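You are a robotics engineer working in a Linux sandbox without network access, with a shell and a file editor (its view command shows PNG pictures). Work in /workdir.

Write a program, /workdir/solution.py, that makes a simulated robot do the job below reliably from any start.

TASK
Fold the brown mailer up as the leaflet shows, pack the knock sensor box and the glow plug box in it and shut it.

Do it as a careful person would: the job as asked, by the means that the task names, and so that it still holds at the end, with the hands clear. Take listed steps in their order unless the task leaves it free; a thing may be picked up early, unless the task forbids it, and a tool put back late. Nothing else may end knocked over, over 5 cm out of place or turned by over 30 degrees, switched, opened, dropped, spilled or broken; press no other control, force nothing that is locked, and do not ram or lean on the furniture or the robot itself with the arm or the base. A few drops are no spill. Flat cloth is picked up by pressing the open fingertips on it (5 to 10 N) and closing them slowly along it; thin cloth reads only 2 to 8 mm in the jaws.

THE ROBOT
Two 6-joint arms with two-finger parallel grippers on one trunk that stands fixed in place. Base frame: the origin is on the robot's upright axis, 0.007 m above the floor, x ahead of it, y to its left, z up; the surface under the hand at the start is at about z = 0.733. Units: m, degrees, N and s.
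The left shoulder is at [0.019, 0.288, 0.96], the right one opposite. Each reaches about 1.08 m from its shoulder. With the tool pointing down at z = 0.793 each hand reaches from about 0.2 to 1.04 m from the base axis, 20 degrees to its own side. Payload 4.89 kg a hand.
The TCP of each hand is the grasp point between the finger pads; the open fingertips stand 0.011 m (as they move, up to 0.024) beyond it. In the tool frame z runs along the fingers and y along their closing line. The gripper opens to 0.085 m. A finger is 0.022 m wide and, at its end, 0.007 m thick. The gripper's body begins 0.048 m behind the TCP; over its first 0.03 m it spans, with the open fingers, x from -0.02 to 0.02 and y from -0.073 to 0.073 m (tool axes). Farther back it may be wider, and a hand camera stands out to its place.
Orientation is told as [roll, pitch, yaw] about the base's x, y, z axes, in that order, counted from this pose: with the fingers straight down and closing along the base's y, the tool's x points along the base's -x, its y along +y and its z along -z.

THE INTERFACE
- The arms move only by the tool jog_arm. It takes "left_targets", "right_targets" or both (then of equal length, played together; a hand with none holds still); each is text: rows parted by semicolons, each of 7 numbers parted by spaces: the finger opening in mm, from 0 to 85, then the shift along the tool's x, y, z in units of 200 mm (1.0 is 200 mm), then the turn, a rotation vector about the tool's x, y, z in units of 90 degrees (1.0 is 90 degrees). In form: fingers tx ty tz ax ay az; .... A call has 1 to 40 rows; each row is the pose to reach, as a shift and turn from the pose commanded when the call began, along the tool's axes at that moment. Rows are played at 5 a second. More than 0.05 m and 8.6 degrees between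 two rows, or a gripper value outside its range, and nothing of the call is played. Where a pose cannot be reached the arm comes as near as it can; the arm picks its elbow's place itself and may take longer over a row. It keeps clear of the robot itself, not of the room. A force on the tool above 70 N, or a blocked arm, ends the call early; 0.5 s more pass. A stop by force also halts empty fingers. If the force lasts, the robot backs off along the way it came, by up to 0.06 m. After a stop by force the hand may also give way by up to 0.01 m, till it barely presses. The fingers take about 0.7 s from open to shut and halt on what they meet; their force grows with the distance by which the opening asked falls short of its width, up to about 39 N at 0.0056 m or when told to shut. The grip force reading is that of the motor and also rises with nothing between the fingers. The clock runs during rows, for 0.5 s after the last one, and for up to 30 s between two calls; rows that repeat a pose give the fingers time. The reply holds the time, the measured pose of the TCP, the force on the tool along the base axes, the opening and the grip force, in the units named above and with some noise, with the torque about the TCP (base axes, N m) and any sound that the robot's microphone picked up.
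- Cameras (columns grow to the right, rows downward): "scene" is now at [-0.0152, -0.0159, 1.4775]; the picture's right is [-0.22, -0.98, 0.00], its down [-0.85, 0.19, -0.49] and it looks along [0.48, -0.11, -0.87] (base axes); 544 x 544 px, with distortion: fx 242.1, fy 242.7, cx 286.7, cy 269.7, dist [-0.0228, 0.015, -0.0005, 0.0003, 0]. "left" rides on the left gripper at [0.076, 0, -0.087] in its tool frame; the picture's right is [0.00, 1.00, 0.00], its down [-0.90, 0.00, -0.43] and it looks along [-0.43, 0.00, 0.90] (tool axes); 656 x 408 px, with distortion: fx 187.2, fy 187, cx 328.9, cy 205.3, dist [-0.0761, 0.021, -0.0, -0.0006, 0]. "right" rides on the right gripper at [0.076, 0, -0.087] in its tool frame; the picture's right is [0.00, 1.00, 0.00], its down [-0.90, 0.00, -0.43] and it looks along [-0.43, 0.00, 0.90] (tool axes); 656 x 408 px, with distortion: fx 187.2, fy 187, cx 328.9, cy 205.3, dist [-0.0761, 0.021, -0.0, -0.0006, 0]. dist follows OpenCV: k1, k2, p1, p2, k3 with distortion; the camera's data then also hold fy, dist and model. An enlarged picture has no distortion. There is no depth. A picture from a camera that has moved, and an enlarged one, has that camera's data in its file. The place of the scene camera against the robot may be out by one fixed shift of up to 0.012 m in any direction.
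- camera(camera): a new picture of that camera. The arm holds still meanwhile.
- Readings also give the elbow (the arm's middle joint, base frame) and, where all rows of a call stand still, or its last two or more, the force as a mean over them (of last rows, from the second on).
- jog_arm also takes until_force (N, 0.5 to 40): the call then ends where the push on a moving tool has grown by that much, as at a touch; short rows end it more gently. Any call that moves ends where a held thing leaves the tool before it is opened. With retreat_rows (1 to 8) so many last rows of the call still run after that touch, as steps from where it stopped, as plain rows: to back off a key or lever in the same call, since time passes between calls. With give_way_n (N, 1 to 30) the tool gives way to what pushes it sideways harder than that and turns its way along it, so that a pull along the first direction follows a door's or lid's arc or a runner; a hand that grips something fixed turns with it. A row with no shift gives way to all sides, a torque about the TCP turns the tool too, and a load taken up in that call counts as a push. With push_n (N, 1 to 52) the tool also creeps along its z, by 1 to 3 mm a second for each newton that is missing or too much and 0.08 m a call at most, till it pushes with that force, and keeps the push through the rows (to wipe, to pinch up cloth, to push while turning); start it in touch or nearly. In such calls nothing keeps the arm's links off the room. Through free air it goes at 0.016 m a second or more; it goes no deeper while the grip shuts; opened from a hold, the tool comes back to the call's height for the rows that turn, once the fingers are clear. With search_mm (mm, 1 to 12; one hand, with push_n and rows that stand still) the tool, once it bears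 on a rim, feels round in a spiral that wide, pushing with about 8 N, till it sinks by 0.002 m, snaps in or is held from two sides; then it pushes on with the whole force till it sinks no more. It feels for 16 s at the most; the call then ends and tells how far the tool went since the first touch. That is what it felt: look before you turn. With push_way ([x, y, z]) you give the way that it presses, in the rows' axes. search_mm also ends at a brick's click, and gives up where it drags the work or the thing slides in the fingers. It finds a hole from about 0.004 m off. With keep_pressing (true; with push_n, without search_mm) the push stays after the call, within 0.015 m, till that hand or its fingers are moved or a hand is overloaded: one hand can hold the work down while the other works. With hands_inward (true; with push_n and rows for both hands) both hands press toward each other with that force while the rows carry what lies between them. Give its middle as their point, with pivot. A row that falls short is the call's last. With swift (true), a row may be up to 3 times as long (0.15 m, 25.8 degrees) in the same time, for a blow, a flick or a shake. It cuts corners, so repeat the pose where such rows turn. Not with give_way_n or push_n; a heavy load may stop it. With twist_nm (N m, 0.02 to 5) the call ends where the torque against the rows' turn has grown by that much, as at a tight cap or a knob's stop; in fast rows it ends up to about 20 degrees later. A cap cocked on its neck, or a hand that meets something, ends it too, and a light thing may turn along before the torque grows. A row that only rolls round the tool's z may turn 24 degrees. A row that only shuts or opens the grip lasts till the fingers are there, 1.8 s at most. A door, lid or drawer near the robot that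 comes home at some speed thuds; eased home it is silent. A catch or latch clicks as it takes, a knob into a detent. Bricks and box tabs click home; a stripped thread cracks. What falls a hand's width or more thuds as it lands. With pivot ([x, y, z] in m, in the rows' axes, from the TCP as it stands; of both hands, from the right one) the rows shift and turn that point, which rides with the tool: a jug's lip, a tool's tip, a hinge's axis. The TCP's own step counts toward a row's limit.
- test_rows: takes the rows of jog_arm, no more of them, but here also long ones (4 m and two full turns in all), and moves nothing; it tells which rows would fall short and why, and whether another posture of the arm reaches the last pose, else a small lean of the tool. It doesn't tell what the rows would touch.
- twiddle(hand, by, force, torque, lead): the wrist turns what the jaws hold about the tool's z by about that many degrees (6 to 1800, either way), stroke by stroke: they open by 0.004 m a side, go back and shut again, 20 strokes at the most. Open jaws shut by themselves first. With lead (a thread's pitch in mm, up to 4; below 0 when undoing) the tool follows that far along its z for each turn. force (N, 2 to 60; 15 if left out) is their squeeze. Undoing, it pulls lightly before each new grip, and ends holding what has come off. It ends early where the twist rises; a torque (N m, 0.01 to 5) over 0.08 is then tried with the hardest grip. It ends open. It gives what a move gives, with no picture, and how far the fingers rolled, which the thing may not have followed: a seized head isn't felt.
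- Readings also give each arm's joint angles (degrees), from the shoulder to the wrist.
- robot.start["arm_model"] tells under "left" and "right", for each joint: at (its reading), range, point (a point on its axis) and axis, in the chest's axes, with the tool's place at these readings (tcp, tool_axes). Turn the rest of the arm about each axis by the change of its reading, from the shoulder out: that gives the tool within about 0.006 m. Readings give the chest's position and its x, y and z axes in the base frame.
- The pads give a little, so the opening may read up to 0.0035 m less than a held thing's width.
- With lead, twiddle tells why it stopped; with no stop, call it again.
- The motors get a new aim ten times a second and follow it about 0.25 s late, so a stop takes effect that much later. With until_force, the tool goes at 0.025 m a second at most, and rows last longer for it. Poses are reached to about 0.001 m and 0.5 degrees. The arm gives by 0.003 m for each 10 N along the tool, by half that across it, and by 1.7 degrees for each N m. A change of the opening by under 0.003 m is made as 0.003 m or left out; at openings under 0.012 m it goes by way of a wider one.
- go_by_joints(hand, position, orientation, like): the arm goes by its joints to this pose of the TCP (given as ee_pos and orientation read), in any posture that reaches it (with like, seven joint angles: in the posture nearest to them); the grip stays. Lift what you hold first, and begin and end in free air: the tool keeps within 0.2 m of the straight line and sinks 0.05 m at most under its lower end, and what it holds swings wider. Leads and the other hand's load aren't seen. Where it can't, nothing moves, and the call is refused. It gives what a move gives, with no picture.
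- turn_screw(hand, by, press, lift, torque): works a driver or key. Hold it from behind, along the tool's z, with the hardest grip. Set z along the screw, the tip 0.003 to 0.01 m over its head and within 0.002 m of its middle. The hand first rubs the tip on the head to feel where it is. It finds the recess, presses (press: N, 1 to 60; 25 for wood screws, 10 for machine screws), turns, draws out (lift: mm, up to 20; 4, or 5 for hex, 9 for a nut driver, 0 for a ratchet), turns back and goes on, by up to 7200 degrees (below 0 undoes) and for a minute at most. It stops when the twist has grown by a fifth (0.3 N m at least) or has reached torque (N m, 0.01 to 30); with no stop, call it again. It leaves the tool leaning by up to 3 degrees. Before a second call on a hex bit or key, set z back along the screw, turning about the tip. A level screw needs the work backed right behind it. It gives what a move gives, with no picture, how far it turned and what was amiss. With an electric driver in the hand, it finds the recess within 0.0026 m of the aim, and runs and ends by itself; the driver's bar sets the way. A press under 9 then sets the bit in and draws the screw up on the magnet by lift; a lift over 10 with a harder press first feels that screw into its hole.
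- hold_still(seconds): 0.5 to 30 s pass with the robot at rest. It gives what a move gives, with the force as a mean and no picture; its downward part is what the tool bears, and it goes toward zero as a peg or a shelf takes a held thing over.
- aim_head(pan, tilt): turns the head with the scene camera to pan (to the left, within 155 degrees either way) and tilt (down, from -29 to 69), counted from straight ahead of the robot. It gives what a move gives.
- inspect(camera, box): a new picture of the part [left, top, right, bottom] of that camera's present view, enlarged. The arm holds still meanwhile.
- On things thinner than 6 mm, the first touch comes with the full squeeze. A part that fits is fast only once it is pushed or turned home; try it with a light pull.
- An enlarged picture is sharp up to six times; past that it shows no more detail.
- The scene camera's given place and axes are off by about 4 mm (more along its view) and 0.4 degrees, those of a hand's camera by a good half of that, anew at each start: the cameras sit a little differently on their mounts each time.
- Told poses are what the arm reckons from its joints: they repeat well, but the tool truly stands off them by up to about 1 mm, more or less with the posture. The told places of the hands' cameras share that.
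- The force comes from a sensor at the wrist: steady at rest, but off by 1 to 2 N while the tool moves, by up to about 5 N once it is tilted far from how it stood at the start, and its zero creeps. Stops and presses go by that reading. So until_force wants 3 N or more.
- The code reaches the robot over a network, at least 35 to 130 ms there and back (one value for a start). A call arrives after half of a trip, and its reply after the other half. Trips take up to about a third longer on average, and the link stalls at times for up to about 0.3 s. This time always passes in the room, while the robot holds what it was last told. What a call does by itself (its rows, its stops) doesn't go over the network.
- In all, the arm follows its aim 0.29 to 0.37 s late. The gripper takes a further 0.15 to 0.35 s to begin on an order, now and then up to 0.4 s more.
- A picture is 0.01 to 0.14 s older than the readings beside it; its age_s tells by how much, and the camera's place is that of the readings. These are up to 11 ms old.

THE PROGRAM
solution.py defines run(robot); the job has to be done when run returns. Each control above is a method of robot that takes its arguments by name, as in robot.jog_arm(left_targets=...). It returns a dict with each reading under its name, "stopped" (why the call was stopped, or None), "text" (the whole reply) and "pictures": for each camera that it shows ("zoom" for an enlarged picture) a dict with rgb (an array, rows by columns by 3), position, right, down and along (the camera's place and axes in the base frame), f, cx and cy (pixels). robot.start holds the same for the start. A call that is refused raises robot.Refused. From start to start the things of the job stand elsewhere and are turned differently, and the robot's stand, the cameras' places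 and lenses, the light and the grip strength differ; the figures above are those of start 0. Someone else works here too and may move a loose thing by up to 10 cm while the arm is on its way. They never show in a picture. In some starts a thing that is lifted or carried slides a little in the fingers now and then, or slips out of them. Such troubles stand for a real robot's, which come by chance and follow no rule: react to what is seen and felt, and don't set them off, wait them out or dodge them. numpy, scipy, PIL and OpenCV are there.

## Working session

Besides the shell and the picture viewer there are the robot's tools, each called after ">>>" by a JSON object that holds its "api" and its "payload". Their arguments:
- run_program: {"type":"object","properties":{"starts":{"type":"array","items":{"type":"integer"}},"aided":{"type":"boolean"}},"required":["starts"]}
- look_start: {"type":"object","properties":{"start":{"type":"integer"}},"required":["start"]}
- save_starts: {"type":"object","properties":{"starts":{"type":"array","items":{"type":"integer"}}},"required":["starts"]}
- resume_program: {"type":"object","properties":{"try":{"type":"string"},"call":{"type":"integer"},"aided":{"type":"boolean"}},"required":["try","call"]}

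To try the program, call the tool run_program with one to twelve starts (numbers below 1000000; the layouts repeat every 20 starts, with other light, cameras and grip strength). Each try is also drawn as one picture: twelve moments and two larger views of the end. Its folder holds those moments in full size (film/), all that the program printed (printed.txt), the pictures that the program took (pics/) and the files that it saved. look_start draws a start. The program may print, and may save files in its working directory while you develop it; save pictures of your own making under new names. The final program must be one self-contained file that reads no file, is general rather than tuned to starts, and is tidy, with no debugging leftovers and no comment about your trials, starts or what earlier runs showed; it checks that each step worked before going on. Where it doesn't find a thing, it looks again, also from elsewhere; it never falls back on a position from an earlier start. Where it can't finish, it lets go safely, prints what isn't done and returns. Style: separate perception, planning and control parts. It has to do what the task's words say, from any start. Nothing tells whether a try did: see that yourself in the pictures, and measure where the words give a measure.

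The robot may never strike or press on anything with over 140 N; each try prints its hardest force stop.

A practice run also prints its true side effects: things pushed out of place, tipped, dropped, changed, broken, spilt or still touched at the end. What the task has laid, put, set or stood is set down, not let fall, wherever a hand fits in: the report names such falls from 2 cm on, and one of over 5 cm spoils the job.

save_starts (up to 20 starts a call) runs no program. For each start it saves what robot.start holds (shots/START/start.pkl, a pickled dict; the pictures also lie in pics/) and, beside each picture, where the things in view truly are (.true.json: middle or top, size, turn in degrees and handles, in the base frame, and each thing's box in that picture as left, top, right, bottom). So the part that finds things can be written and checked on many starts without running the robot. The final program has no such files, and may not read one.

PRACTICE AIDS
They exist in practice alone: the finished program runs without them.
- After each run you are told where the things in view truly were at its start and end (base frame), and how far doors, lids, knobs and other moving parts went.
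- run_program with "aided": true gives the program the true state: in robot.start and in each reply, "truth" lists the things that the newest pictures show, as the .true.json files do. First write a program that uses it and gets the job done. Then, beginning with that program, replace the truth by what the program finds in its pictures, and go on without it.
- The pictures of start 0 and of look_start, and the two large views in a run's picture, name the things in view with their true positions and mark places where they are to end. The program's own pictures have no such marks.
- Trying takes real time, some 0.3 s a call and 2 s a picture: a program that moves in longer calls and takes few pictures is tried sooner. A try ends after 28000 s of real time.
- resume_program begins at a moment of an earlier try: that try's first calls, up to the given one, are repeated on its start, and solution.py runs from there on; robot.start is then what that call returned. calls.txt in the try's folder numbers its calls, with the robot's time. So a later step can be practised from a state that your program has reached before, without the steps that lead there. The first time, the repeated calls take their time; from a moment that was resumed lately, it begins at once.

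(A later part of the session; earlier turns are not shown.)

```bash
cd /workdir && cat src/b_perception.py
```

```text
# =============================================================================================
# Perception
# =============================================================================================

class Grid:
    """A level raster in the base frame; rows grow with x, columns with y."""

    def __init__(self, centre, half, cell):
        self.corner, self.cell = vec(*centre[:2]) - half, cell
        self.shape = tuple(int(2 * h / cell) + 1 for h in np.broadcast_to(half, 2))

    def points(self, z):
        places = self.corner + self.cell * np.indices(self.shape).transpose(1, 2, 0)
        return np.dstack([places, np.full(self.shape, z)])

    def pixels(self, points):
        return ((np.asarray(points)[..., :2] - self.corner) / self.cell)[..., ::-1]

    def fill(self, shapes):
        return fill_hulls(self.shape, [self.pixels(shape) for shape in shapes])

    def distance_to(self, mask):
        return ndimage.distance_transform_edt(~mask) * self.cell if mask.any() else np.full(self.shape, 1e3)

    def signed_distance_to(self, mask):
        return self.distance_to(mask) - self.distance_to(~mask)

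    def read(self, raster, points):
        return sample(raster, self.pixels(points))


def sample(image, pixels):
    return ndimage.map_coordinates(image, [pixels[..., 1], pixels[..., 0]], output=float, order=1, mode="nearest")


def fill_hulls(shape, pixel_sets):
    mask = np.zeros(shape, np.uint8)
    for pixels in pixel_sets:
        cv2.fillConvexPoly(mask, cv2.convexHull(np.round(pixels * 16).astype(np.int32)), 1, shift=4)
    return mask > 0


def morph(mask, operation, radius):
    size = 2 * int(round(radius)) + 1
    disc = cv2.getStructuringElement(cv2.MORPH_ELLIPSE, (size, size))
    return cv2.morphologyEx(mask.astype(np.uint8), operation, disc) > 0


def patches(mask, least):
    """The connected parts of a mask that have at least so many pixels, the largest first."""
    labels, count = ndimage.label(mask, np.ones((3, 3)))
    sizes = np.bincount(labels.ravel(), minlength=count + 1)[1:]
    return [labels == i + 1 for i in np.argsort(-sizes) if sizes[i] >= least]


def contrast(colour):
    """The largest step in any colour channel around each pixel."""
    return cv2.morphologyEx(colour, cv2.MORPH_GRADIENT, np.ones((3, 3))).max(2)


def arm_spheres(joints, axes, hand):
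    """Rows of x, y, z and radius that cover an arm and its gripper."""
    def on_tool(*point):
        return hand.tcp + hand.axes @ point

    upper_end = joints[3] + axes[1] * ((joints[1] - joints[3]) @ axes[1])
    chain = [joints[0], joints[1], upper_end, *joints[3:], on_tool(0, 0, -110)]
    rods = list(zip(chain, chain[1:], (85, 75, 85, 65, 66, 62, 52)))
    rods += [(on_tool(-40, 0, -100), on_tool(82, 0, -100), 32), (on_tool(0, -52, -60), on_tool(0, 52, -60), 25)]
    for s in (-1, 1):
        root = on_tool(0, s * (hand.gap / 2 + 14), tip_length(hand.gap) - 48)
        rods += [(on_tool(0, s * 45, -55), root, 22), (root, hand.tip((0, s * (hand.gap / 2 + 8))), 14)]
    return np.array([(*point, radius) for start, end, radius in rods
                     for point in np.linspace(start, end, int(3 * np.linalg.norm(end - start) / radius) + 2)])


class Camera:
    """The camera of a picture, standing off its given place by offset."""

    def __init__(self, picture, offset=0):
        self.position = 1000 * vec(*picture["position"]) + offset
        self.axes = np.array([picture[name] for name in ("right", "down", "along")], float)
        self.focal = vec(picture["f"], picture.get("fy", picture["f"]))
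        self.centre = vec(picture["cx"], picture["cy"])
        self.k1, self.k2 = picture.get("dist", (0, 0))[:2]
        self.shape = picture["rgb"].shape[:2]

    def project(self, points):
        local = (points - self.position) @ self.axes.T
        flat = local[..., :2] / np.maximum(local[..., 2:], 10)
        square = np.minimum((flat ** 2).sum(-1, keepdims=True), 4)
        return self.centre + self.focal * flat * (1 + self.k1 * square + self.k2 * square ** 2)

    def pixel_size(self, point):
        return (point - self.position) @ self.axes[2] / self.focal[0]

    def window(self, points):
        """The box of the picture's own proportions that holds these points."""
        pixels, size = self.project(points), vec(*self.shape[::-1])
        half = size * np.clip((np.ptp(pixels, axis=0) / size).max(), 0.17, 0.98) / 2
        middle = np.clip((pixels.min(0) + pixels.max(0)) / 2, half, size - half)
        return [int(v) for v in (*(middle - half), *(middle + half))]

    def shadow(self, points, z):
        """Where the sight lines through these points meet the level z."""
        rays = points - self.position
        return self.position + rays * (z - self.position[2]) / rays[..., 2:]

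    def ground(self, pixel, z):
        return self.shadow(self.position + vec(*(pixel - self.centre) / self.focal, 1) @ self.axes, z)


class View(Camera):
    """A picture, its colours scaled so that the bench is (1, 1, 1), with masks of card and of the arms."""

    def __init__(self, picture, spheres, offset=0):
        super().__init__(picture, offset)
        self.hidden = self.cover(spheres)
        colour = cv2.GaussianBlur(np.asarray(picture["rgb"], np.float32), (0, 0), 0.8)
        self.colour = colour / self.bench_colour(colour[~self.hidden][::7])
        red, green, blue = cv2.split(self.colour)
        tan = ((red - blue) / np.sqrt(red + blue + 0.05) > 0.14) & (green - blue > 0.25 * (red - blue))
        self.card = ndimage.binary_fill_holes(morph(morph(tan, cv2.MORPH_OPEN, 1), cv2.MORPH_CLOSE, 1))

    def cover(self, spheres):
        mask = np.zeros(self.shape, np.uint8)
        for centre, radius, pixel in zip(spheres[:, :3], spheres[:, 3], self.project(spheres[:, :3])):
            ray = centre - self.position
            slant = ray @ self.axes[2] / np.linalg.norm(ray)
            if slant > 0.4 and np.linalg.norm(ray) > 2 * radius:
                size = radius / self.pixel_size(centre) / np.sqrt(slant)
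                cv2.circle(mask, tuple(int(v) for v in pixel), int(size) + 1, 1, -1)
        if mask.mean() > 0.97:
            raise Trouble("the arms hide the view")
        return mask > 0

    @staticmethod
    def bench_colour(pixels):
        pale = pixels[pixels.min(1) >= np.percentile(pixels.min(1), 85)]
        shade = pixels / np.median(pale, axis=0)
        return np.median(pixels[(shade.min(1) > 0.7) & (np.ptp(shade, axis=1) < 0.08)], axis=0)

    def from_above(self, image, grid, z, outside=0):
        pixels = self.project(grid.points(z)).astype(np.float32)
        return cv2.remap(np.asarray(image, np.float32), pixels, None, cv2.INTER_LINEAR, borderValue=outside)

    def silhouette(self, mailer):
        return fill_hulls(self.shape, [self.project(corners) for corners in mailer.corners()])


def edge_weights(spacing=4):
    """The matrix that turns the panels' corners into points along all their edges."""
    total, first, rows = sum(map(len, PRISMS.values())), 0, []
    for corners in PRISMS.values():
        count = len(corners) // 2
        for start in range(2 * count):
            end = start - start % count + (start + 1) % count
            steps = int(np.linalg.norm(corners[end] - corners[start]) / spacing) + 1
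            for share in (np.arange(steps) + 0.5) / steps:
                rows.append(np.zeros(total))
                rows[-1][[first + start, first + end]] = 1 - share, share
        first += 2 * count
    return np.array(rows)


EDGE_WEIGHTS = edge_weights()


def outline_weights(view, mailer):
    """The rows of EDGE_WEIGHTS that lie on the mailer's outline and in plain view."""
    corners = mailer.corners()
    pixels = view.project(EDGE_WEIGHTS @ np.vstack(corners))
    solid = morph(view.silhouette(mailer), cv2.MORPH_CLOSE, 4 / view.pixel_size(mailer.frame.origin))
    keep = ((sample(morph(solid, cv2.MORPH_ERODE, 2), pixels) < 0.5) & (sample(view.hidden, pixels) == 0)
            & ((pixels > 3) & (pixels < vec(*view.shape[::-1]) - 4)).all(1))
    for panel in corners:
        sides = ConvexHull(view.project(panel), qhull_options="QJ").equations
        keep &= (pixels @ sides[:, :2].T + sides[:, 2]).max(1) > -0.3
    return EDGE_WEIGHTS[keep]


def agreement(view, mailer):
    """Card pixels that the mailer would cover, less the other pixels that it would cover."""
    covered = view.silhouette(mailer) & ~view.hidden
    return 2 * np.count_nonzero(covered & view.card) - np.count_nonzero(covered)


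def scan_folds(view, mailer, other_folds, margin=120):
    """The mailer as given, or folded toward the other folds if that suits the view better by so many mm2."""
    shapes = [mailer.folded({name: (1 - share) * mailer.folds.get(name, 0) + share * angle
                             for name, angle in other_folds.items()}) for share in np.linspace(0, 1, 9)]
    scores = view.pixel_size(mailer.frame.origin) ** 2 * np.array([agreement(view, shape) for shape in shapes])
    return shapes[np.flatnonzero(scores >= scores.max() - margin)[0]]


def search_mailer(view, mailer, turns):
    """The mailer, shifted anywhere in the view and turned by one of these angles, where it suits best."""
    origin = mailer.frame.origin
    scene, stamp = Grid(origin, 720, 4), Grid(origin, 360, 4)
    evidence = view.from_above(np.where(view.hidden, 0, 2 * view.card - 1), scene, origin[2])
    found = []
    for turn in turns:
        turned = mailer._replace(frame=Frame(origin, mailer.frame.yaw + turn))
        inside = stamp.fill([view.shadow(corners, origin[2]) for corners in turned.corners()])
        template = 2 * inside.astype(np.float32) - morph(inside, cv2.MORPH_DILATE, 3)
        _, score, _, (column, row) = cv2.minMaxLoc(cv2.matchTemplate(evidence, template, cv2.TM_CCORR))
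        shift = scene.corner + scene.cell * vec(row, column) - stamp.corner
        found.append((score, Frame(origin + (*shift, 0), turned.frame.yaw)))
    return mailer._replace(frame=max(found, key=lambda entry: entry[0])[1])


def fit_mailer(view, mailer, loose=None, free_height=False):
    """Fits the mailer's outline to the card in a view.

    loose gives the spread of the folds that may be off. Returns the mailer and the share of
    its outline that lies on an edge of the card.
    """
    loose = loose or {}
    distance = view.pixel_size(mailer.frame.origin) * np.where(
        view.card, 0.5 - ndimage.distance_transform_edt(view.card),
        ndimage.distance_transform_edt(~view.card) - 0.5).astype(np.float32)
    spread = vec(15, 15, 25 if free_height else 0, 6, *loose.values())

    def changed(change):
        change = change * spread
        folds = {name: mailer.folds.get(name, 0) + by for name, by in zip(loose, change[4:])}
        return Mailer(Frame(mailer.frame.origin + change[:3], mailer.frame.yaw + change[3]), {**mailer.folds, **folds})

    def misses(change, weights):
        return sample(distance, view.project(weights @ np.vstack(changed(change).corners())))

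    def residuals(change, weights, tolerance):
        miss = misses(change, weights)
        return np.r_[np.sign(miss) * np.sqrt(np.log1p((miss / tolerance) ** 2)), 1.5 * change]

    best = np.zeros(len(spread))
    for tolerance in (8, 4, 2, 1.5, 1.5):
        weights = outline_weights(view, changed(best))
        if len(weights) < 40:
            return mailer, 0.0
        best = least_squares(residuals, best, args=(weights, tolerance), max_nfev=12, ftol=1e-4).x
    return changed(best), float(np.mean(abs(misses(best, weights)) < 2.5))


def ink_patches(view, carton, z):
    """The patches of a box's colour and about its size, each with the place at the level z below it."""
    hue, saturation, value = cv2.split(cv2.cvtColor(view.colour, cv2.COLOR_RGB2HSV))
    ink = (abs(wrap(hue - carton.hue)) < 18) & (saturation > 0.3) & (saturation * value > 0.08)
    pixel_size = view.pixel_size(view.ground(vec(*view.shape[::-1]) / 2, z))
    for group in patches(morph(ink, cv2.MORPH_CLOSE, 8 / pixel_size), 15):
        patch = morph(ink & group, cv2.MORPH_CLOSE, 1 + 1.5 / pixel_size)
        near = view.ground(np.argwhere(patch).mean(0)[::-1], z + 0.8 * carton.height) - 0.8 * carton.height * EZ
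        area = patch.sum() * view.pixel_size(near) ** 2 / (carton.length * carton.width)
        if 0.08 < area < 1.6 and 150 < near[0] < 1050 and abs(near[1]) < 650:
            yield patch, near


def ink_pattern(view, carton, frame):
    """Where a box would show its colour: on a band of its top, high on its sides and on its ends."""
    x, y, z = carton.length / 2, carton.width / 2, carton.height
    faces = [prism(rectangle(-x, x, -0.1 * y, y), z, z)]
    eye = frame.to_local(view.position)
    for s in (-1, 1):
        if s * eye[0] > x:
            faces.append(prism([(s * x, -y), (s * x, y)], 0, z))
        if s * eye[1] > y:
            faces.append(prism([(-x, s * y), (x, s * y)], 0.45 * z, z))
    return fill_hulls(view.shape, [view.project(frame.to_base(face)) for face in faces])


def fit_carton(view, carton, patch, near):
    """The frame (X along the box) whose pattern best covers a patch of ink, and their overlap."""
    def placed(change):
        return Frame(near + (*change[:2], 0), change[2])

    def misfit(change):
        pattern = ink_pattern(view, carton, placed(change))
        return -np.count_nonzero(pattern & patch) / np.count_nonzero(pattern | patch)

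    turn = min(range(0, 180, 10), key=lambda yaw: misfit((0, 0, yaw)) + misfit((0, 0, yaw + 180)))
    fits = [minimize(misfit, start, method="Nelder-Mead", options={
        "initial_simplex": start + 6 * np.eye(4, 3), "xatol": 0.2, "fatol": 0.003})
        for start in (vec(0, 0, turn), vec(0, 0, turn + 180))]
    best = min(fits, key=lambda fit: fit.fun)
    return placed(best.x), -best.fun


class Bench:
    """How far each place is from the bench's edge (inside) and from other things on it (room)."""

    def __init__(self, view, mailer, cartons):
        z = mailer.frame.origin[2]
        grid = self.grid = Grid((620, 0), (460, 600), 3)
        colour = view.from_above(view.colour, grid, z)
        even = view.from_above(contrast(cv2.blur(view.colour, (3, 3))), grid, z) < 0.07
        bare = morph(even & (colour.min(2) > 0.68) & (np.ptp(colour, axis=2) < 0.1), cv2.MORPH_OPEN, 2)
        own = [carton.corners(frame) for carton, frame in cartons.items()] + mailer.corners()
        from_own = grid.distance_to(grid.fill([view.shadow(corners, z) for corners in own]))
        top = [patch for patch in patches(bare, 150) if np.count_nonzero(patch & (from_own < 18)) > 40]
        if not top:
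            raise Trouble("the bench top is not in view")
        top = np.any(top, axis=0)
        self.inside = grid.signed_distance_to(~fill_hulls(grid.shape, [np.argwhere(top)[:, ::-1]])) + 3
        taken = np.zeros(grid.shape, bool)
        for thing in patches(morph(~top & (from_own > 16) & (self.inside > 24), cv2.MORPH_OPEN, 1), 80):
            taken |= thing & (from_own[thing].max() > 45)
        self.room = grid.signed_distance_to(np.logical_or.accumulate(taken, axis=0)) + 6


class Eyes:
    """Takes pictures and finds the mailer and the boxes in them."""

    WORK_AREA = rectangle(220, 1000, -520, 450)

    def __init__(self, arms):
        self.arms, self.offset = arms, np.zeros(3)
        self.wide = arms.call("camera", camera="scene")["pictures"]["scene"]

    def turn_head(self, pan, tilt):
        self.arms.call("aim_head", pan=pan, tilt=tilt)
        self.wide = self.arms.call("camera", camera="scene")["pictures"]["scene"]

    def zoom(self, points, margin=0):
        """An enlarged view from the head of these points and a margin around them."""
        around = np.vstack([points + (x, y, 0) for x, y in rectangle(-margin, margin, -margin, margin)])
        reply = self.arms.call("inspect", camera="scene", box=Camera(self.wide, self.offset).window(around))
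        return View(reply["pictures"]["zoom"], self.arms.spheres(), self.offset)

    def overview(self, z):
        return self.zoom(prism(self.WORK_AREA, z, z))

    def from_hand(self, hand):
        reply = self.arms.call("inspect", camera=hand, box=[80, 0, 576, 308])
        return View(reply["pictures"]["zoom"], self.arms.spheres())

    def find_blank(self, z):
        """The flat blank, wherever it lies at about the level z."""
        for head in (None, (0, 55), (25, 50), (-25, 50)):
            if head:
                self.turn_head(*head)
            guess = search_mailer(self.overview(z), Mailer(Frame((550, 0, z), 0), {}), range(-270, 90, 4))
            mailer, share = fit_mailer(self.zoom(np.vstack(guess.corners()), 35), guess, free_height=True)
            if share > 0.7:
                return mailer
        raise Trouble("the blank is not to be seen")

    def follow(self, mailer, other_folds):
        """The mailer near where it was, or else anywhere; it may be folded toward the other folds instead."""
        loose = {name: 5 for name in mailer.folds} | {name: 15 for name in other_folds}
        found = []
        for search in (False, True):
            if search:
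                mailer = search_mailer(self.overview(mailer.frame.origin[2]), mailer, range(-60, 61, 4))
            view = self.zoom(np.vstack(mailer.corners() + mailer.folded(other_folds).corners()), 40)
            placed, _ = fit_mailer(view, scan_folds(view, mailer, other_folds))
            found.append(fit_mailer(view, scan_folds(view, mailer._replace(frame=placed.frame), other_folds), loose))
            if found[-1][1] > 0.75:
                break
        mailer, share = max(found, key=lambda entry: entry[1])
        if share < 0.5:
            raise Trouble("the mailer does not look as it should")
        return mailer

    def carton_at(self, carton, place):
        """The frame of a box that lies near this place on the bench, or None."""
        view = self.zoom(place[None], 100)
        fits = [fit_carton(view, carton, patch, near) for patch, near in ink_patches(view, carton, place[2])]
        frame, overlap = max(fits, key=lambda entry: entry[1], default=(None, 0))
        return frame if overlap > 0.58 else None

    def find_carton(self, carton, near):
        """The frame of a box anywhere on the bench, sought from this place outward, or None."""
        places = [place for _, place in ink_patches(self.overview(near[2]), carton, near[2])]
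        for place in sorted(places, key=lambda place: np.linalg.norm(place - near))[:3]:
            frame = self.carton_at(carton, place)
            if frame:
                return frame
        return None
```

```bash
cd /workdir && cat dev/hook.py; cat mk.sh logs.sh al.sh; cat ed.py; cat tq.py; ls runs | tail -20
```

```text
# ---------------------------------------------------------------- dev hook
import time,pickle,json,os
np.set_printoptions(precision=1,suppress=True,linewidth=200)
class D: T={};n=0;seen={};new=set();t0=time.time();frame=None;keep=True
def out(*a,files=('log.txt','all.txt')):
    for n in files:
        with open(n,'a') as f: print(*a,file=f)
def _note(r):
    D.new=set()
    for t in r.get('truth') or []: D.T[t['name']]=t;D.new.add(t['name'])
def true_frame():
    m=D.T['brown mailer'];yaw=m['yaw'];M=rot(EZ,yaw)[:2,:2]
    P={'back wall':(0,56.5),'front wall':(0,-56.5),'left outer wall':(-88.2,0),'right outer wall':(88.2,0)}
    A=[(0,0)];B=[vec(*m['centre'][:2])*1000]
    for n in D.new:
        if n[13:] in P: A.append(P[n[13:]]);B.append(vec(*D.T[n]['pivot'][:2])*1000)
    o=(np.array(B)-np.array(A,float)@M.T).mean(0);num=den=0
    for n in D.new:
        k=n[13:];t=D.T[n]
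        for key in('centre','pivot'):
            if key not in t or not n.startswith('brown'): continue
            q=M.T@(vec(*t[key][:2])*1000-o)
            if k.endswith(('er wall','wall top')): num+=q[0]*q[1];den+=q[0]**2
            if k in('back wall','front wall','lid','tuck flap'): num-=q[0]*q[1];den+=q[1]**2
    return Frame((*o,m['foot_top_z'][0]*1000),wrap(yaw+np.degrees(num/(den+3000))+90)-90)
def true_folds():
    return {n[13:].replace('wall top','rim').replace('lid wing','wing').replace('tuck flap','tuck'):t['now'] for n,t in D.T.items() if n.startswith('brown') and 'now' in t}
_call=Arms.call;_init=Arms.__init__
def call(s,control,**k):
    r=_call(s,control,**k);D.n+=1;_note(r)
    extra=[l for l in r['text'].split('\n') if l and not l.startswith(('left_','right_','chest','head ','time_s','left joints allow','right joints allow','stops so far'))]
    if extra and control in('jog_arm','hold_still','go_by_joints'): out('   >> #%d'%D.n,[e[:100] for e in extra])
    if control=='hold_still': log('  rest')
    if control in('camera','inspect') and D.keep:
        P=dict(next(iter(r['pictures'].values())));P['rgb']=cv2.imencode('.png',P['rgb'])[1]
        pickle.dump(dict(P=P,cam=k['camera'],sph=s.spheres(),T=dict(D.T),new=D.new),open('p%03d.pkl'%D.n,'wb'))
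    return r
def init(s,robot):
    if 'arm_model' not in robot.start: robot.start['arm_model']=AM
    _init(s,robot);_note(robot.start);D.arms=s
Arms.call=call;Arms.__init__=init
def log(tag='',files=('all.txt',)):
    s=D.arms;t='';F=true_frame() if D.T else D.frame
    if F is None: return out(tag,'#%d'%D.n,files=files)
    for h in HANDS:
        p,f=s.pose(h).tip(),-s.push(h)@F.axes;o=D.seen.get(h)
        if o is None or np.abs(p-o[0]).max()>.8 or np.abs(f-o[1]).max()>2.5:
            D.seen[h]=(p,f)
            if p[2]<F.origin[2]+230: t+=' %s(%.0f %.0f %.1f)'%(h[0].upper(),*F.to_local(p))+('g%.1f'%s.pose(h).gap if 1<s.pose(h).gap<50 else '')
            t+=('F(%.0f %.0f %.0f)'%tuple(f) if np.abs(f).max()>1.5 else '')
    if D.T:
        for k,v in [(''.join(w[0] for w in n.split()),a) for n,a in sorted(true_folds().items())]+[('x',F.origin[0]),('y',F.origin[1]),('yaw',F.yaw),('tilt',D.T['brown mailer']['tilt'])]:
            if abs(v-D.seen.get(k,0))>=1.5: D.seen[k]=v;t+=' %s=%.0f'%(k,v)
    out(tag,'#%d'%D.n+t,files=files)
AM={'left': {'at': [1.32, 18.45, 0.0, 80.21, 98.67, 90.07, 1.37], 'point': [[0.06, 0.42, 0.0], [0.0568, 0.282, 0.0], [0.0568, 0.282, 0.0], [0.1943, 0.4099, 0.4032], [0.5817, 0.401, 0.3441], [0.5788, 0.274, 0.3441], [0.6788, 0.2719, 0.2442]], 'axis': [[0.0, 0.0, -1.0], [0.023, 0.9997, 0.0], [0.0, 0.0, 0.0], [0.023, 0.9997, 0.0], [-0.023, -0.9997, 0.0], [0.9997, -0.023, 0.0002], [-0.0002, -0.0013, 1.0]], 'tcp': [0.6788, 0.2721, 0.1021]}, 'right': {'at': [10.01, 13.51, 0.0, 86.82, 100.34, 89.99, 10.02], 'point': [[0.06, -0.42, 0.0], [0.036, -0.2841, 0.0], [0.036, -0.2841, 0.0], [0.1566, -0.3958, 0.4132], [0.5363, -0.3288, 0.3429], [0.5142, -0.2037, 0.3429], [0.6127, -0.1863, 0.2429]], 'axis': [[0.0, 0.0, 1.0], [-0.1739, 0.9848, 0.0], [0.0, 0.0, 0.0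], [-0.1739, 0.9848, 0.0], [0.1739, -0.9848, 0.0], [-0.9848, -0.1739, -0.0001], [0.0001, 0.0002, -1.0]], 'tcp': [0.6127, -0.1863, 0.1009]}}
AM={h:{k:np.array(v) for k,v in m.items()} for h,m in AM.items()}

import sys,zlib,base64,builtins
_move=Arms.move;_follow=Eyes.follow;_fit=fit_mailer;_carry_out=Job.carry_out;_jinit=Job.__init__;_steps=Job.steps
def move(s,*a,**k):
    f=sys._getframe(1)
    while f.f_code.co_name in('go','pinch'): f=f.f_back
    try: return _move(s,*a,**k)
    finally:
        D.frame=D.job.mailer and D.job.mailer.frame;log('  '+f.f_code.co_name)
def fit_mailer(*a,**k):
    r=_fit(*a,**k);D.q=r[1];return r
def follow(s,*a):
    m=_follow(s,*a);t='q%.2f'%D.q;ab=lambda n:''.join(w[0] for w in n.split())
    if D.T:
        F=true_frame();T=true_folds();t+=' (%.1f %.1f %.1f|%.1f)'%(*F.to_local(m.frame.origin),wrap(m.frame.yaw-F.yaw))
        t+=''.join(' %s %.0f/%.0f'%(ab(n),m.folds.get(n,0),v) for n,v in T.items() if abs(m.folds.get(n,0)-v)>5)
    else:
        t+=' (%.0f %.0f|%.0f)'%(*m.frame.origin[:2],m.frame.yaw)+''.join(' %s%.0f'%(ab(n),m.folds[n]) for n in a[1])
    D.look=t;out('  look #%d'%D.n,t,files=('all.txt',));return m
def print(*a,file=None):
    builtins.print(*a,file=file)
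    if file is None: out('!!#%d'%D.n,*a)
def carry_out(j,step):
    if STOP and step.what.startswith(STOP): raise SystemExit
    m=j.mailer;b=j.bench
    st=dict(what=step.what,n=D.n,off=j.eyes.offset,m=m and (m.frame.origin,m.frame.yaw,m.folds),holds=j.holds,aim={h:tuple(p) for h,p in j.arms.aim.items()},b=b and (b.inside.astype('i2'),b.room.astype('i2')),T=D.T)
    open('state%03d'%D.n,'wb').write(base64.b64encode(zlib.compress(pickle.dumps(st))))
    out('>',step.what,files=('all.txt',));n=D.n;_carry_out(j,step)
    T=true_folds();out('#%d'%n,step.what.replace('the ',''),'t%.0f'%j.arms.reading['time_s'],'='+','.join('%.0f'%T.get(k,999) for k in step.folds) if T and step.folds else '',D.look)
def jinit(j,robot):
    global STATE
    D.job=j
    if robot.start['time_s']==0: STATE=''
    if STATE:
        st=D.st=pickle.loads(zlib.decompress(base64.b64decode(STATE)));D.n=st['n'];D.T=st['T'] if robot.start.get('truth') else {}
    _jinit(j,robot)
    if STATE:
        j.eyes.offset=st['off'];j.mailer=Mailer(Frame(*st['m'][:2]),st['m'][2]);j.holds=st['holds'];j.arms.aim={h:Pose(*p) for h,p in st['aim'].items()}
        if st['b']: j.bench=object.__new__(Bench);j.bench.grid=Grid((620,0),(460,600),3);j.bench.inside,j.bench.room=st['b']
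def steps(j):
    L=list(_steps(j));return L[[s.what for s in L].index(D.st['what']):] if STATE else L
Arms.move=move;Eyes.follow=follow;Job.carry_out=carry_out;Job.__init__=jinit;Job.steps=steps

def fine(*names):
    T=true_folds();out('     ',' '.join('%s=%.1f'%(''.join(w[0] for w in n.split()),T[n]) for n in names),'g',[('%.1f/%.0f'%(D.arms.pose(h).gap,D.arms.reading[h+'_gripper_force'])) for h in HANDS],files=('all.txt',))
# sh mk.sh [stop-step-prefix] [state file] [extra.py]
{ cat src/[a-z]_*.py; echo; echo "STOP='$1'"; echo "STATE='$([ -n "$2" ] && cat $2)'"; cat dev/hook.py $3; } > solution.py; python3 mock2.py || { echo 'syntax error here' > solution.py; echo BUILD FAILED; }
date; for d in $(ls -d runs/*|tail -${1:-1}); do echo "== $d"; cat $d/log.txt | sed 's/  */ /g; s/\[ /[/g; s/ \]/]/g' | grep -E "${2:-.}"; tail -8 $d/printed.txt; done
# sh al.sh [run dir or N-th last] [sed range]
d=${1:-1}; [ -d "$d" ] || d=$(ls -d runs/*|tail -$d|head -1); echo $d; sed 's/  */ /g' $d/all.txt | sed -n "${2:-p}" | grep -v -E "^ (stand_by|release|park) #[0-9]+( [LR]\([-0-9. ]*\))*$" | sed "s,stopped in row.*held thing.*,left," | cut -c1-170
def sub(p,*pairs):
    p='src/'+[f for f in __import__('os').listdir('src') if f.startswith(p)][0] if len(p)==1 else p
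    s=open(p).read()
    for a,b in zip(pairs[::2],pairs[1::2]):
        if '…' in a:
            a0,a1=a.split('…');assert s.count(a0)==1,(s.count(a0),a0);i=s.index(a0);j=s.index(a1,i+len(a0))+len(a1);s=s[:i]+b+s[j:]
        else:
            assert s.count(a)==1,(s.count(a),a);s=s.replace(a,b)
    open(p,'w').write(s)
import pickle,glob,time,sys
exec(''.join(open(f).read() for f in sorted(glob.glob('src/[a-z]_*.py')))+open('dev/hook.py').read())
def load(f):
    d=pickle.load(open(f,'rb'));d['P']['rgb']=cv2.imdecode(d['P']['rgb'],1);D.T,D.new=d['T'],d['new']
    if D.T: d['true']=Mailer(true_frame(),true_folds())
    return d
def draw(v,P,m=None,extra=()):
    im=P['rgb'].copy();im[v.hidden]=im[v.hidden]//2+np.array([0,0,100],'u1')
    im[v.card&~morph(v.card,cv2.MORPH_ERODE,1)]=(255,0,0)
    pts=list(extra)
    if m is not None: pts+=list(outline_weights(v,m)@np.vstack(m.corners()))
    for p in (v.project(np.array(pts)) if pts else []): cv2.circle(im,(int(round(p[0])),int(round(p[1]))),1,(0,160,0),-1)
    return im[...,::-1]
def sheet(ims,cols,w,f='v/a.png'):
    ims=[cv2.resize(i,(w,int(w*i.shape[0]/i.shape[1])),interpolation=cv2.INTER_AREA) for i in ims];h=max(i.shape[0] for i in ims)
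    ims=[np.pad(i,((0,h-i.shape[0]),(0,0),(0,0))) for i in ims];ims+=[ims[0]*0]*(-len(ims)%cols)
    cv2.imwrite(f,np.vstack([np.hstack(ims[i:i+cols]) for i in range(0,len(ims),cols)]))
def err(f,t): return '(%.1f %.1f %.1f %.1f)'%(*(f.origin-t.origin),wrap(f.yaw-t.yaw))
040_start29
041_start22
042_start22
043_start29
044_start29
045_start27
045_start32
045_start33
045_start34
045_start37
045_start42
046_start29
047_start21
047_start23
047_start26
047_start30
047_start31
047_start47
047_start57
047_start62
```

```bash
cd /workdir && for s in 21 23 31 57; do echo "=== $s"; sed 's/  */ /g' runs/047_start$s/log.txt | cut -c1-200 | tail -28; done
```

```text
=== 21
#1 find blank t19 q0.99 (-0.4 -0.3 -3.3|0.1)
#11 find bench's height t29 q0.99 (-0.3 0.1 -0.7|-0.1)
#17 lay blank square t35 q0.99 (-0.4 0.0 -0.7|-0.1)
#25 lift front wall t60 =42 q0.99 (-0.4 -0.4 -0.7|-0.1)
#36 fold front wall up t78 =95,-44,-44 q0.97 (-0.3 -0.1 -0.7|-0.1) fw 102/95
#42 lift tuck t125 =42 q0.98 (-0.5 0.5 -0.7|-0.2) fw 101/95
#62 lift back wall t148 =47,40,1 q0.95 (-1.1 1.0 -0.7|-0.2) t 46/40 bw 53/47 l -10/1 fw 101/95
#69 fold back wall up t187 =87,-34,40,-40,-40 q0.99 (-0.7 0.3 -0.7|0.0) fw 101/95
 >> #95 ['stopped in row 18 (right hand): the force on the tool changed by as much as was asked; the commanded']
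 >> #108 ['stopped in row 10 (left hand): the force on the tool changed by as much as was asked; the commanded ']
#83 make room for sides t219 q0.91 (-0.5 -0.0 -0.7|0.0)
#116 fold right front ear in t253 =87 q0.81 (-0.5 -0.4 -0.7|-0.0) fw 96/90
#131 fold right back ear in t275 =87 q0.81 (-0.5 -0.3 -0.7|-0.1)
#140 fold left front ear in t313 =86 q0.81 (-0.6 0.1 -0.7|-0.1) fw 94/89
#156 fold left back ear in t336 =84 q0.81 (-0.9 -0.2 -0.7|-0.1)
#165 lift left inner wall t352 =30 q0.81 (-0.6 -0.2 -0.7|-0.1)
 >> #173 ['stopped in row 11 (right hand): the force on the tool passed its limit at 70 N (the readings are fro']
!!#173 Trying to lift the left outer wall: stopped in row 11 (right hand): the force on the tool passed its limit at 70 N (the readings are from after the stop); the commanded pose is now the measured
!!#201 Trying to lift the left outer wall: the left hand has no card between its fingers.
!!#216 Trying to lift the left outer wall: the left hand has no card between its fingers.
!!#231 Trying to lift the left outer wall: the left hand has no card between its fingers.
!!#235 Stopped: 4 tries to lift the left outer wall failed. Not done: lift the left outer wall; roll the left inner wall over; lift the right inner wall; lift the right outer wall; roll the right inne
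=== 23
#1 find blank t18 q0.94 (-0.1 -0.0 -1.6|0.1)
#11 find bench's height t26 q0.95 (0.1 0.0 -1.1|0.1)
#16 lay blank square t85 q0.99 (0.6 0.3 -1.1|0.2)
#67 lift front wall t152 =42 q0.99 (1.0 0.6 -1.1|0.2)
#96 fold front wall up t170 =95,-44,-44 q0.98 (0.7 0.8 -1.1|0.2)
#102 lift tuck t217 =43 q0.99 (0.8 0.5 -1.1|0.2)
#122 lift back wall t240 =47,40,1 q0.94 (0.1 0.7 -1.1|0.3)
#129 fold back wall up t279 =94,-39,27,-44,-44 q0.96 (-0.0 1.0 -1.1|0.3)
#143 make room for sides t285 q0.96 (-0.3 1.1 -1.1|0.3)
#152 fold right front ear in t315 =85 q0.95 (-0.5 0.6 -1.1|0.4) fw 95/89
#166 fold right back ear in t338 =88 q0.90 (-0.3 0.8 -1.1|0.3) fw 94/89
#175 fold left front ear in t374 =86 q0.82 (-0.6 0.5 -1.1|0.2) fw 96/89
#191 fold left back ear in t396 =86 q0.81 (-0.5 0.6 -1.1|0.2) fw 97/89
#200 lift left inner wall t412 =29 q0.82 (-0.5 0.5 -1.1|0.2) fw 98/89
 >> #208 ['stopped in row 11 (left hand): the force on the tool passed its limit at 83 N (the readings are from']
!!#208 Trying to lift the left outer wall: stopped in row 11 (left hand): the force on the tool passed its limit at 83 N (the readings are from after the stop); the commanded pose is now the measured 
#206 lift left outer wall t455 =47,29 q0.84 (-0.7 0.1 -1.1|0.3) fw 102/89
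 >> #231 ['stopped in row 12 (left hand): the held thing left the tool; the commanded pose is now the measured ']
 >> #237 ['heard: click, click']
#228 roll left inner wall over t488 =90,91,89 q0.81 (-0.4 0.3 -1.1|0.2) fw 103/89
#242 lift right inner wall t536 =23 q0.90 (-0.1 0.6 -1.1|0.4) fw 105/89
!!#264 Trying to lift the right outer wall: the right hand has no card between its fingers.
!!#280 Trying to lift the right outer wall: the right hand has no card between its fingers.
!!#299 Trying to lift the right outer wall: the right hand has no card between its fingers.
!!#315 Trying to lift the right outer wall: the right hand has no card between its fingers.
!!#319 Stopped: 4 tries to lift the right outer wall failed. Not done: lift the right outer wall; roll the right inner wall over; pack the knock sensor box; pack the glow plug box; fold the right wing
=== 31
#1 find blank t18 q0.98 (-0.0 -0.2 -7.6|0.1)
#11 find bench's height t29 q0.97 (0.2 -0.3 -0.6|0.1)
 >> #30 ['stopped in row 24 (right hand): the force on the tool changed by as much as was asked; the commanded']
 >> #43 ['stopped in row 19 (right hand): the force on the tool changed by as much as was asked; the commanded']
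#18 lay blank square t72 q0.99 (-0.2 -0.2 -0.6|0.1)
#64 lift front wall t97 =42 q0.99 (-0.5 -0.2 -0.6|0.0)
#76 fold front wall up t116 =95,-44,-44 q0.98 (-0.9 0.1 -0.6|-0.0)
#82 lift tuck t146 =42 q0.98 (-1.1 0.6 -0.6|-0.1)
#96 lift back wall t168 =47,40,1 q0.98 (-0.7 1.6 -0.6|-0.4) bw 53/47 l -9/1 t 45/40
#103 fold back wall up t207 =90,-35,30,-43,-43 q0.97 (0.7 0.7 -0.6|-0.2)
#117 make room for sides t251 q0.88 (-0.2 -0.1 -0.6|-0.1) bw 82/90
#148 fold right front ear in t283 =87 q0.79 (-0.2 -0.5 -0.6|-0.2) fw 98/90
#163 fold right back ear in t305 =85 q0.79 (-0.1 -0.5 -0.6|-0.1) fw 95/90
#172 fold left front ear in t343 =86 q0.80 (-0.9 -0.0 -0.6|-0.1) fw 94/89
#189 fold left back ear in t365 =86 q0.80 (-0.8 -0.1 -0.6|-0.1) fw 94/89
#198 lift left inner wall t381 =29 q0.80 (-0.7 -0.2 -0.6|-0.1) fw 94/89
 >> #206 ['stopped in row 10 (right hand): the force on the tool passed its limit at 70 N (the readings are fro']
!!#206 Trying to lift the left outer wall: stopped in row 10 (right hand): the force on the tool passed its limit at 70 N (the readings are from after the stop); the commanded pose is now the measured
 >> #221 ['stopped in row 10 (right hand): the force on the tool passed its limit at 70 N (the readings are fro']
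!!#221 Trying to lift the left outer wall: stopped in row 10 (right hand): the force on the tool passed its limit at 70 N (the readings are from after the stop); the commanded pose is now the measured
 >> #236 ['stopped in row 11 (right hand): the force on the tool passed its limit at 70 N (the readings are fro']
!!#236 Trying to lift the left outer wall: stopped in row 11 (right hand): the force on the tool passed its limit at 70 N (the readings are from after the stop); the commanded pose is now the measured
 >> #251 ['stopped in row 11 (left hand): the force on the tool passed its limit at 71 N (the readings are from']
!!#251 Trying to lift the left outer wall: stopped in row 11 (left hand): the force on the tool passed its limit at 71 N (the readings are from after the stop); the commanded pose is now the measured 
!!#255 Stopped: 4 tries to lift the left outer wall failed. Not done: lift the left outer wall; roll the left inner wall over; lift the right inner wall; lift the right outer wall; roll the right inne
=== 57
#1 find blank t18 q0.99 (-0.6 -0.3 -1.3|0.2)
#11 find bench's height t27 q0.99 (-0.5 -0.5 -0.7|0.2)
#16 lay blank square t44 q0.98 (0.1 -0.2 -0.7|0.3)
#36 lift front wall t84 =42 q0.98 (0.2 -0.6 -0.7|0.2)
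#53 fold front wall up t102 =95,-44,-44 q0.98 (0.1 -0.7 -0.7|0.2)
#59 lift tuck t149 =41 q1.00 (1.0 -0.8 -0.7|0.3)
#79 lift back wall t171 =48,40,1 q0.93 (0.1 -0.3 -0.7|0.3)
#86 fold back wall up t210 =90,-34,30,-39,-39 q0.93 (0.1 -0.2 -0.7|0.2)
#100 make room for sides t224 q0.95 (-0.0 -0.2 -0.7|0.3)
#118 fold right front ear in t256 =86 q0.83 (1.0 -0.4 -0.7|0.2) t 23/30 fw 96/90
#132 fold right back ear in t278 =85 q0.86 (0.8 -0.2 -0.7|0.3)
#141 fold left front ear in t315 =88 q0.92 (0.3 -0.2 -0.7|0.2) fw 95/89
#157 fold left back ear in t337 =85 q0.92 (-0.1 -0.1 -0.7|0.2)
#166 lift left inner wall t354 =30 q0.92 (-0.0 -0.2 -0.7|0.2)
 >> #174 ['stopped in row 12 (left hand): the force on the tool passed its limit at 73 N (the readings are from']
!!#174 Trying to lift the left outer wall: stopped in row 12 (left hand): the force on the tool passed its limit at 73 N (the readings are from after the stop); the commanded pose is now the measured 
#172 lift left outer wall t397 =47,30 q0.95 (0.5 -0.6 -0.7|0.5)
 >> #199 ['stopped in row 1 (left hand): the held thing left the tool; the commanded pose is now the measured o']
 >> #204 ['heard: click, click']
#195 roll left inner wall over t433 =90,90,89 q0.89 (0.5 -0.4 -0.7|0.5) lbe 84/90
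#209 lift right inner wall t464 =23 q0.85 (1.8 -0.3 -0.7|0.1) t 24/30 lbe 84/90 l -40/-34
!!#224 Trying to lift the right outer wall: the right hand has no card between its fingers.
!!#239 Trying to lift the right outer wall: the right hand has no card between its fingers.
!!#254 Trying to lift the right outer wall: the right hand has no card between its fingers.
!!#269 Trying to lift the right outer wall: the right hand has no card between its fingers.
!!#273 Stopped: 4 tries to lift the right outer wall failed. Not done: lift the right outer wall; roll the right inner wall over; pack the knock sensor box; pack the glow plug box; fold the right wing
```

```bash
cd /workdir && for s in 21 57; do echo "=== $s"; sh al.sh runs/047_start$s '/> lift the left inner/,/> roll/p' | head -32; done; echo; sh al.sh runs/045_start33 '/> lift the left inner/,/> roll/p' | head -32;  sh al.sh runs/047_start57 '/> lift the right inner/,/Trying/p' | head -32
```

```text
=== 21
runs/047_start21
> lift the left inner wall
 lift_edge #166 L(-239 -0 7.6)
 lift_edge #167 L(-240 -1 -0.2)F(0 -1 3)
 lift_edge #168 L(-230 -0 0.9)F(-3 -1 -0)
 lift_edge #169 L(-205 -1 78.7) liw=30
 look #171 q0.81 (-0.6 -0.2 -0.7|-0.1)
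#165 lift left inner wall t352 =30 q0.81 (-0.6 -0.2 -0.7|-0.1)
> lift the left outer wall
 lift_outer #172 L(-182 -1 87.0)
 >> #173 ['stopped in row 11 (right hand): the force on the tool passed its limit at 70 N (the readings are fro']
 lift_outer #173 L(-204 -1 31.8) R(9 -3 4.6)F(3 -0 6) x=471 y=-37
!!#173 Trying to lift the left outer wall: stopped in row 11 (right hand): the force on the tool passed its limit at 70 N (the readings are from after the stop); the comm
 let_go #174 L(-203 -2 103.5)
 let_go #175 R(27 -4 71.2)
 look #177 q0.92 (-0.5 -0.1 -0.7|0.1)
 slide #182 L(-155 -5 113.8) R(188 11 112.0)
 look #183 q0.90 (-0.2 0.1 -0.7|0.0)
 press #184 L(-154 -5 12.4) R(188 12 10.3)
 press #185 L(-154 -5 3.2)F(-0 1 10) R(188 11 2.7)F(1 -1 12) liw=28
 look #186 q0.88 (-0.4 -0.0 -0.7|-0.1)
 slide #187 L(-156 -4 3.0)F(4 -3 11) R(186 12 2.6)F(4 -5 14) liw=23 x=484 y=-22 yaw=-90
 slide #188 L(-155 -6 24.0) R(186 12 21.3)
 look #190 q0.91 (-0.6 0.0 -0.7|0.1)
 hold #195 R(34 0 132.7)
 look #196 q0.96 (-0.6 0.1 -0.7|0.1)
 press #197 R(34 1 12.0)
 press #198 R(34 0 4.0)F(6 -0 44)
 look #199 q0.83 (-0.6 -0.2 -0.7|0.2)
 lift_outer #200 L(-182 -1 88.0)
 lift_outer #201 L(-155 -0 34.1)
!!#201 Trying to lift the left outer wall: the left hand has no card between its fingers.
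=== 57
runs/047_start57
> lift the left inner wall
 lift_edge #167 L(-239 -1 8.4)
 lift_edge #168 L(-240 -2 0.1)F(-0 -0 5)
 lift_edge #169 L(-230 -2 1.3)F(-5 2 -0)
 lift_edge #170 L(-206 -1 79.0) liw=30
 look #172 q0.92 (-0.0 -0.2 -0.7|0.2)
#166 lift left inner wall t354 =30 q0.92 (-0.0 -0.2 -0.7|0.2)
> lift the left outer wall
 lift_outer #173 L(-183 -1 88.4)
 >> #174 ['stopped in row 12 (left hand): the force on the tool passed its limit at 73 N (the readings are from']
 lift_outer #174 L(-169 -1 55.5)g22.4 R(34 -2 5.0)F(1 -3 6) liw=67 lr=3 x=501 y=-84
!!#174 Trying to lift the left outer wall: stopped in row 12 (left hand): the force on the tool passed its limit at 73 N (the readings are from after the stop); the comma
 let_go #175 L(-165 -2 127.7)g47.6 liw=42
 let_go #176 R(51 -3 71.4)
 stand_by #177 L(-266 -25 190.2) R(255 -19 188.4) lr=1
 look #178 q0.98 (0.2 -0.8 -0.7|0.5)
 hold #183 R(35 0 132.5)
 look #184 q0.98 (0.3 -0.4 -0.7|0.5)
 press #185 R(36 -0 11.6)
 press #186 L(-266 -26 191.2) R(36 0 4.4)F(8 -3 47)
 press #187 R(36 -0 4.4)F(8 0 45)
 look #188 q0.95 (0.3 -0.4 -0.7|0.4)
 lift_outer #189 L(-181 -3 89.5)
 lift_outer #190 L(-157 -1 34.2)g3.2F(-6 0 1) liw=80 low=2 lr=9
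 lift_outer #191 L(-89 -1 100.3)g3.2F(-1 1 5) lbe=90 liw=4 low=90 lr=-3
 rest #192
 lift_outer #193 L(-134 -1 129.3) lbe=85 liw=30 low=47 lr=1
 stand_by #194 L(-259 -22 189.9) R(36 0 4.4)F(5 1 45)
 look #195 q0.95 (0.5 -0.6 -0.7|0.5)
#172 lift left outer wall t397 =47,30 q0.95 (0.5 -0.6 -0.7|0.5)
> roll the left inner wall over

runs/045_start33
> lift the left inner wall
 lift_edge #153 L(-239 -1 -0.2)F(2 -1 5)
 lift_edge #154 L(-230 -0 -0.2)F(-8 -0 4)
 lift_edge #155 L(-205 -1 77.6) liw=34
 look #157 q0.97 (0.4 1.0 -0.8|0.1) fw 95/89
#152 lift left inner wall t334 =34 q0.97 (0.4 1.0 -0.8|0.1) fw 95/89
> lift the left outer wall
 lift_outer #158 L(-182 -0 87.0)
 lift_outer #159 L(-157 1 32.0)g2.7F(-10 -1 1) liw=76 low=3 lr=12
 lift_outer #160 L(-88 1 96.9)g2.7F(-2 1 -7) lbe=90 lfe=90 liw=3 low=90 lr=-3
 rest #161
 lift_outer #162 L(-134 1 129.9) lbe=87 lfe=86 liw=26 low=48 lr=1
 look #164 q0.97 (0.7 0.8 -0.8|0.3) fw 96/89
#157 lift left outer wall t352 =48,26 q0.97 (0.7 0.8 -0.8|0.3) fw 96/89
> roll the left inner wall over
runs/047_start57
> lift the right inner wall
 release #211 R(261 -18 189.1)F(-1 -1 -2)
 hold #212 L(-37 -0 133.7)
 look #213 q0.96 (1.2 -0.3 -0.7|0.5) t 20/30 lbe 83/90
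 press #214 L(-36 -1 13.0)
 press #215 L(-36 -1 4.7)F(-4 -1 47)
 look #216 q0.84 (2.0 -0.5 -0.7|0.3) t 23/30 lbe 84/90
 lift_edge #217 R(241 0 7.7)
 lift_edge #218 R(242 0 0.3)F(-0 -2 4)
 lift_edge #219 R(230 1 1.1)F(3 0 -1)
 lift_edge #220 R(206 1 78.6) riw=23
 look #222 q0.85 (1.8 -0.3 -0.7|0.1) t 24/30 lbe 84/90 l -40/-34
#209 lift right inner wall t464 =23 q0.85 (1.8 -0.3 -0.7|0.1) t 24/30 lbe 84/90 l -40/-34
> lift the right outer wall
 lift_outer #223 R(183 0 86.9)
 lift_outer #224 R(156 0 33.0)
!!#224 Trying to lift the right outer wall: the right hand has no card between its fingers.
```

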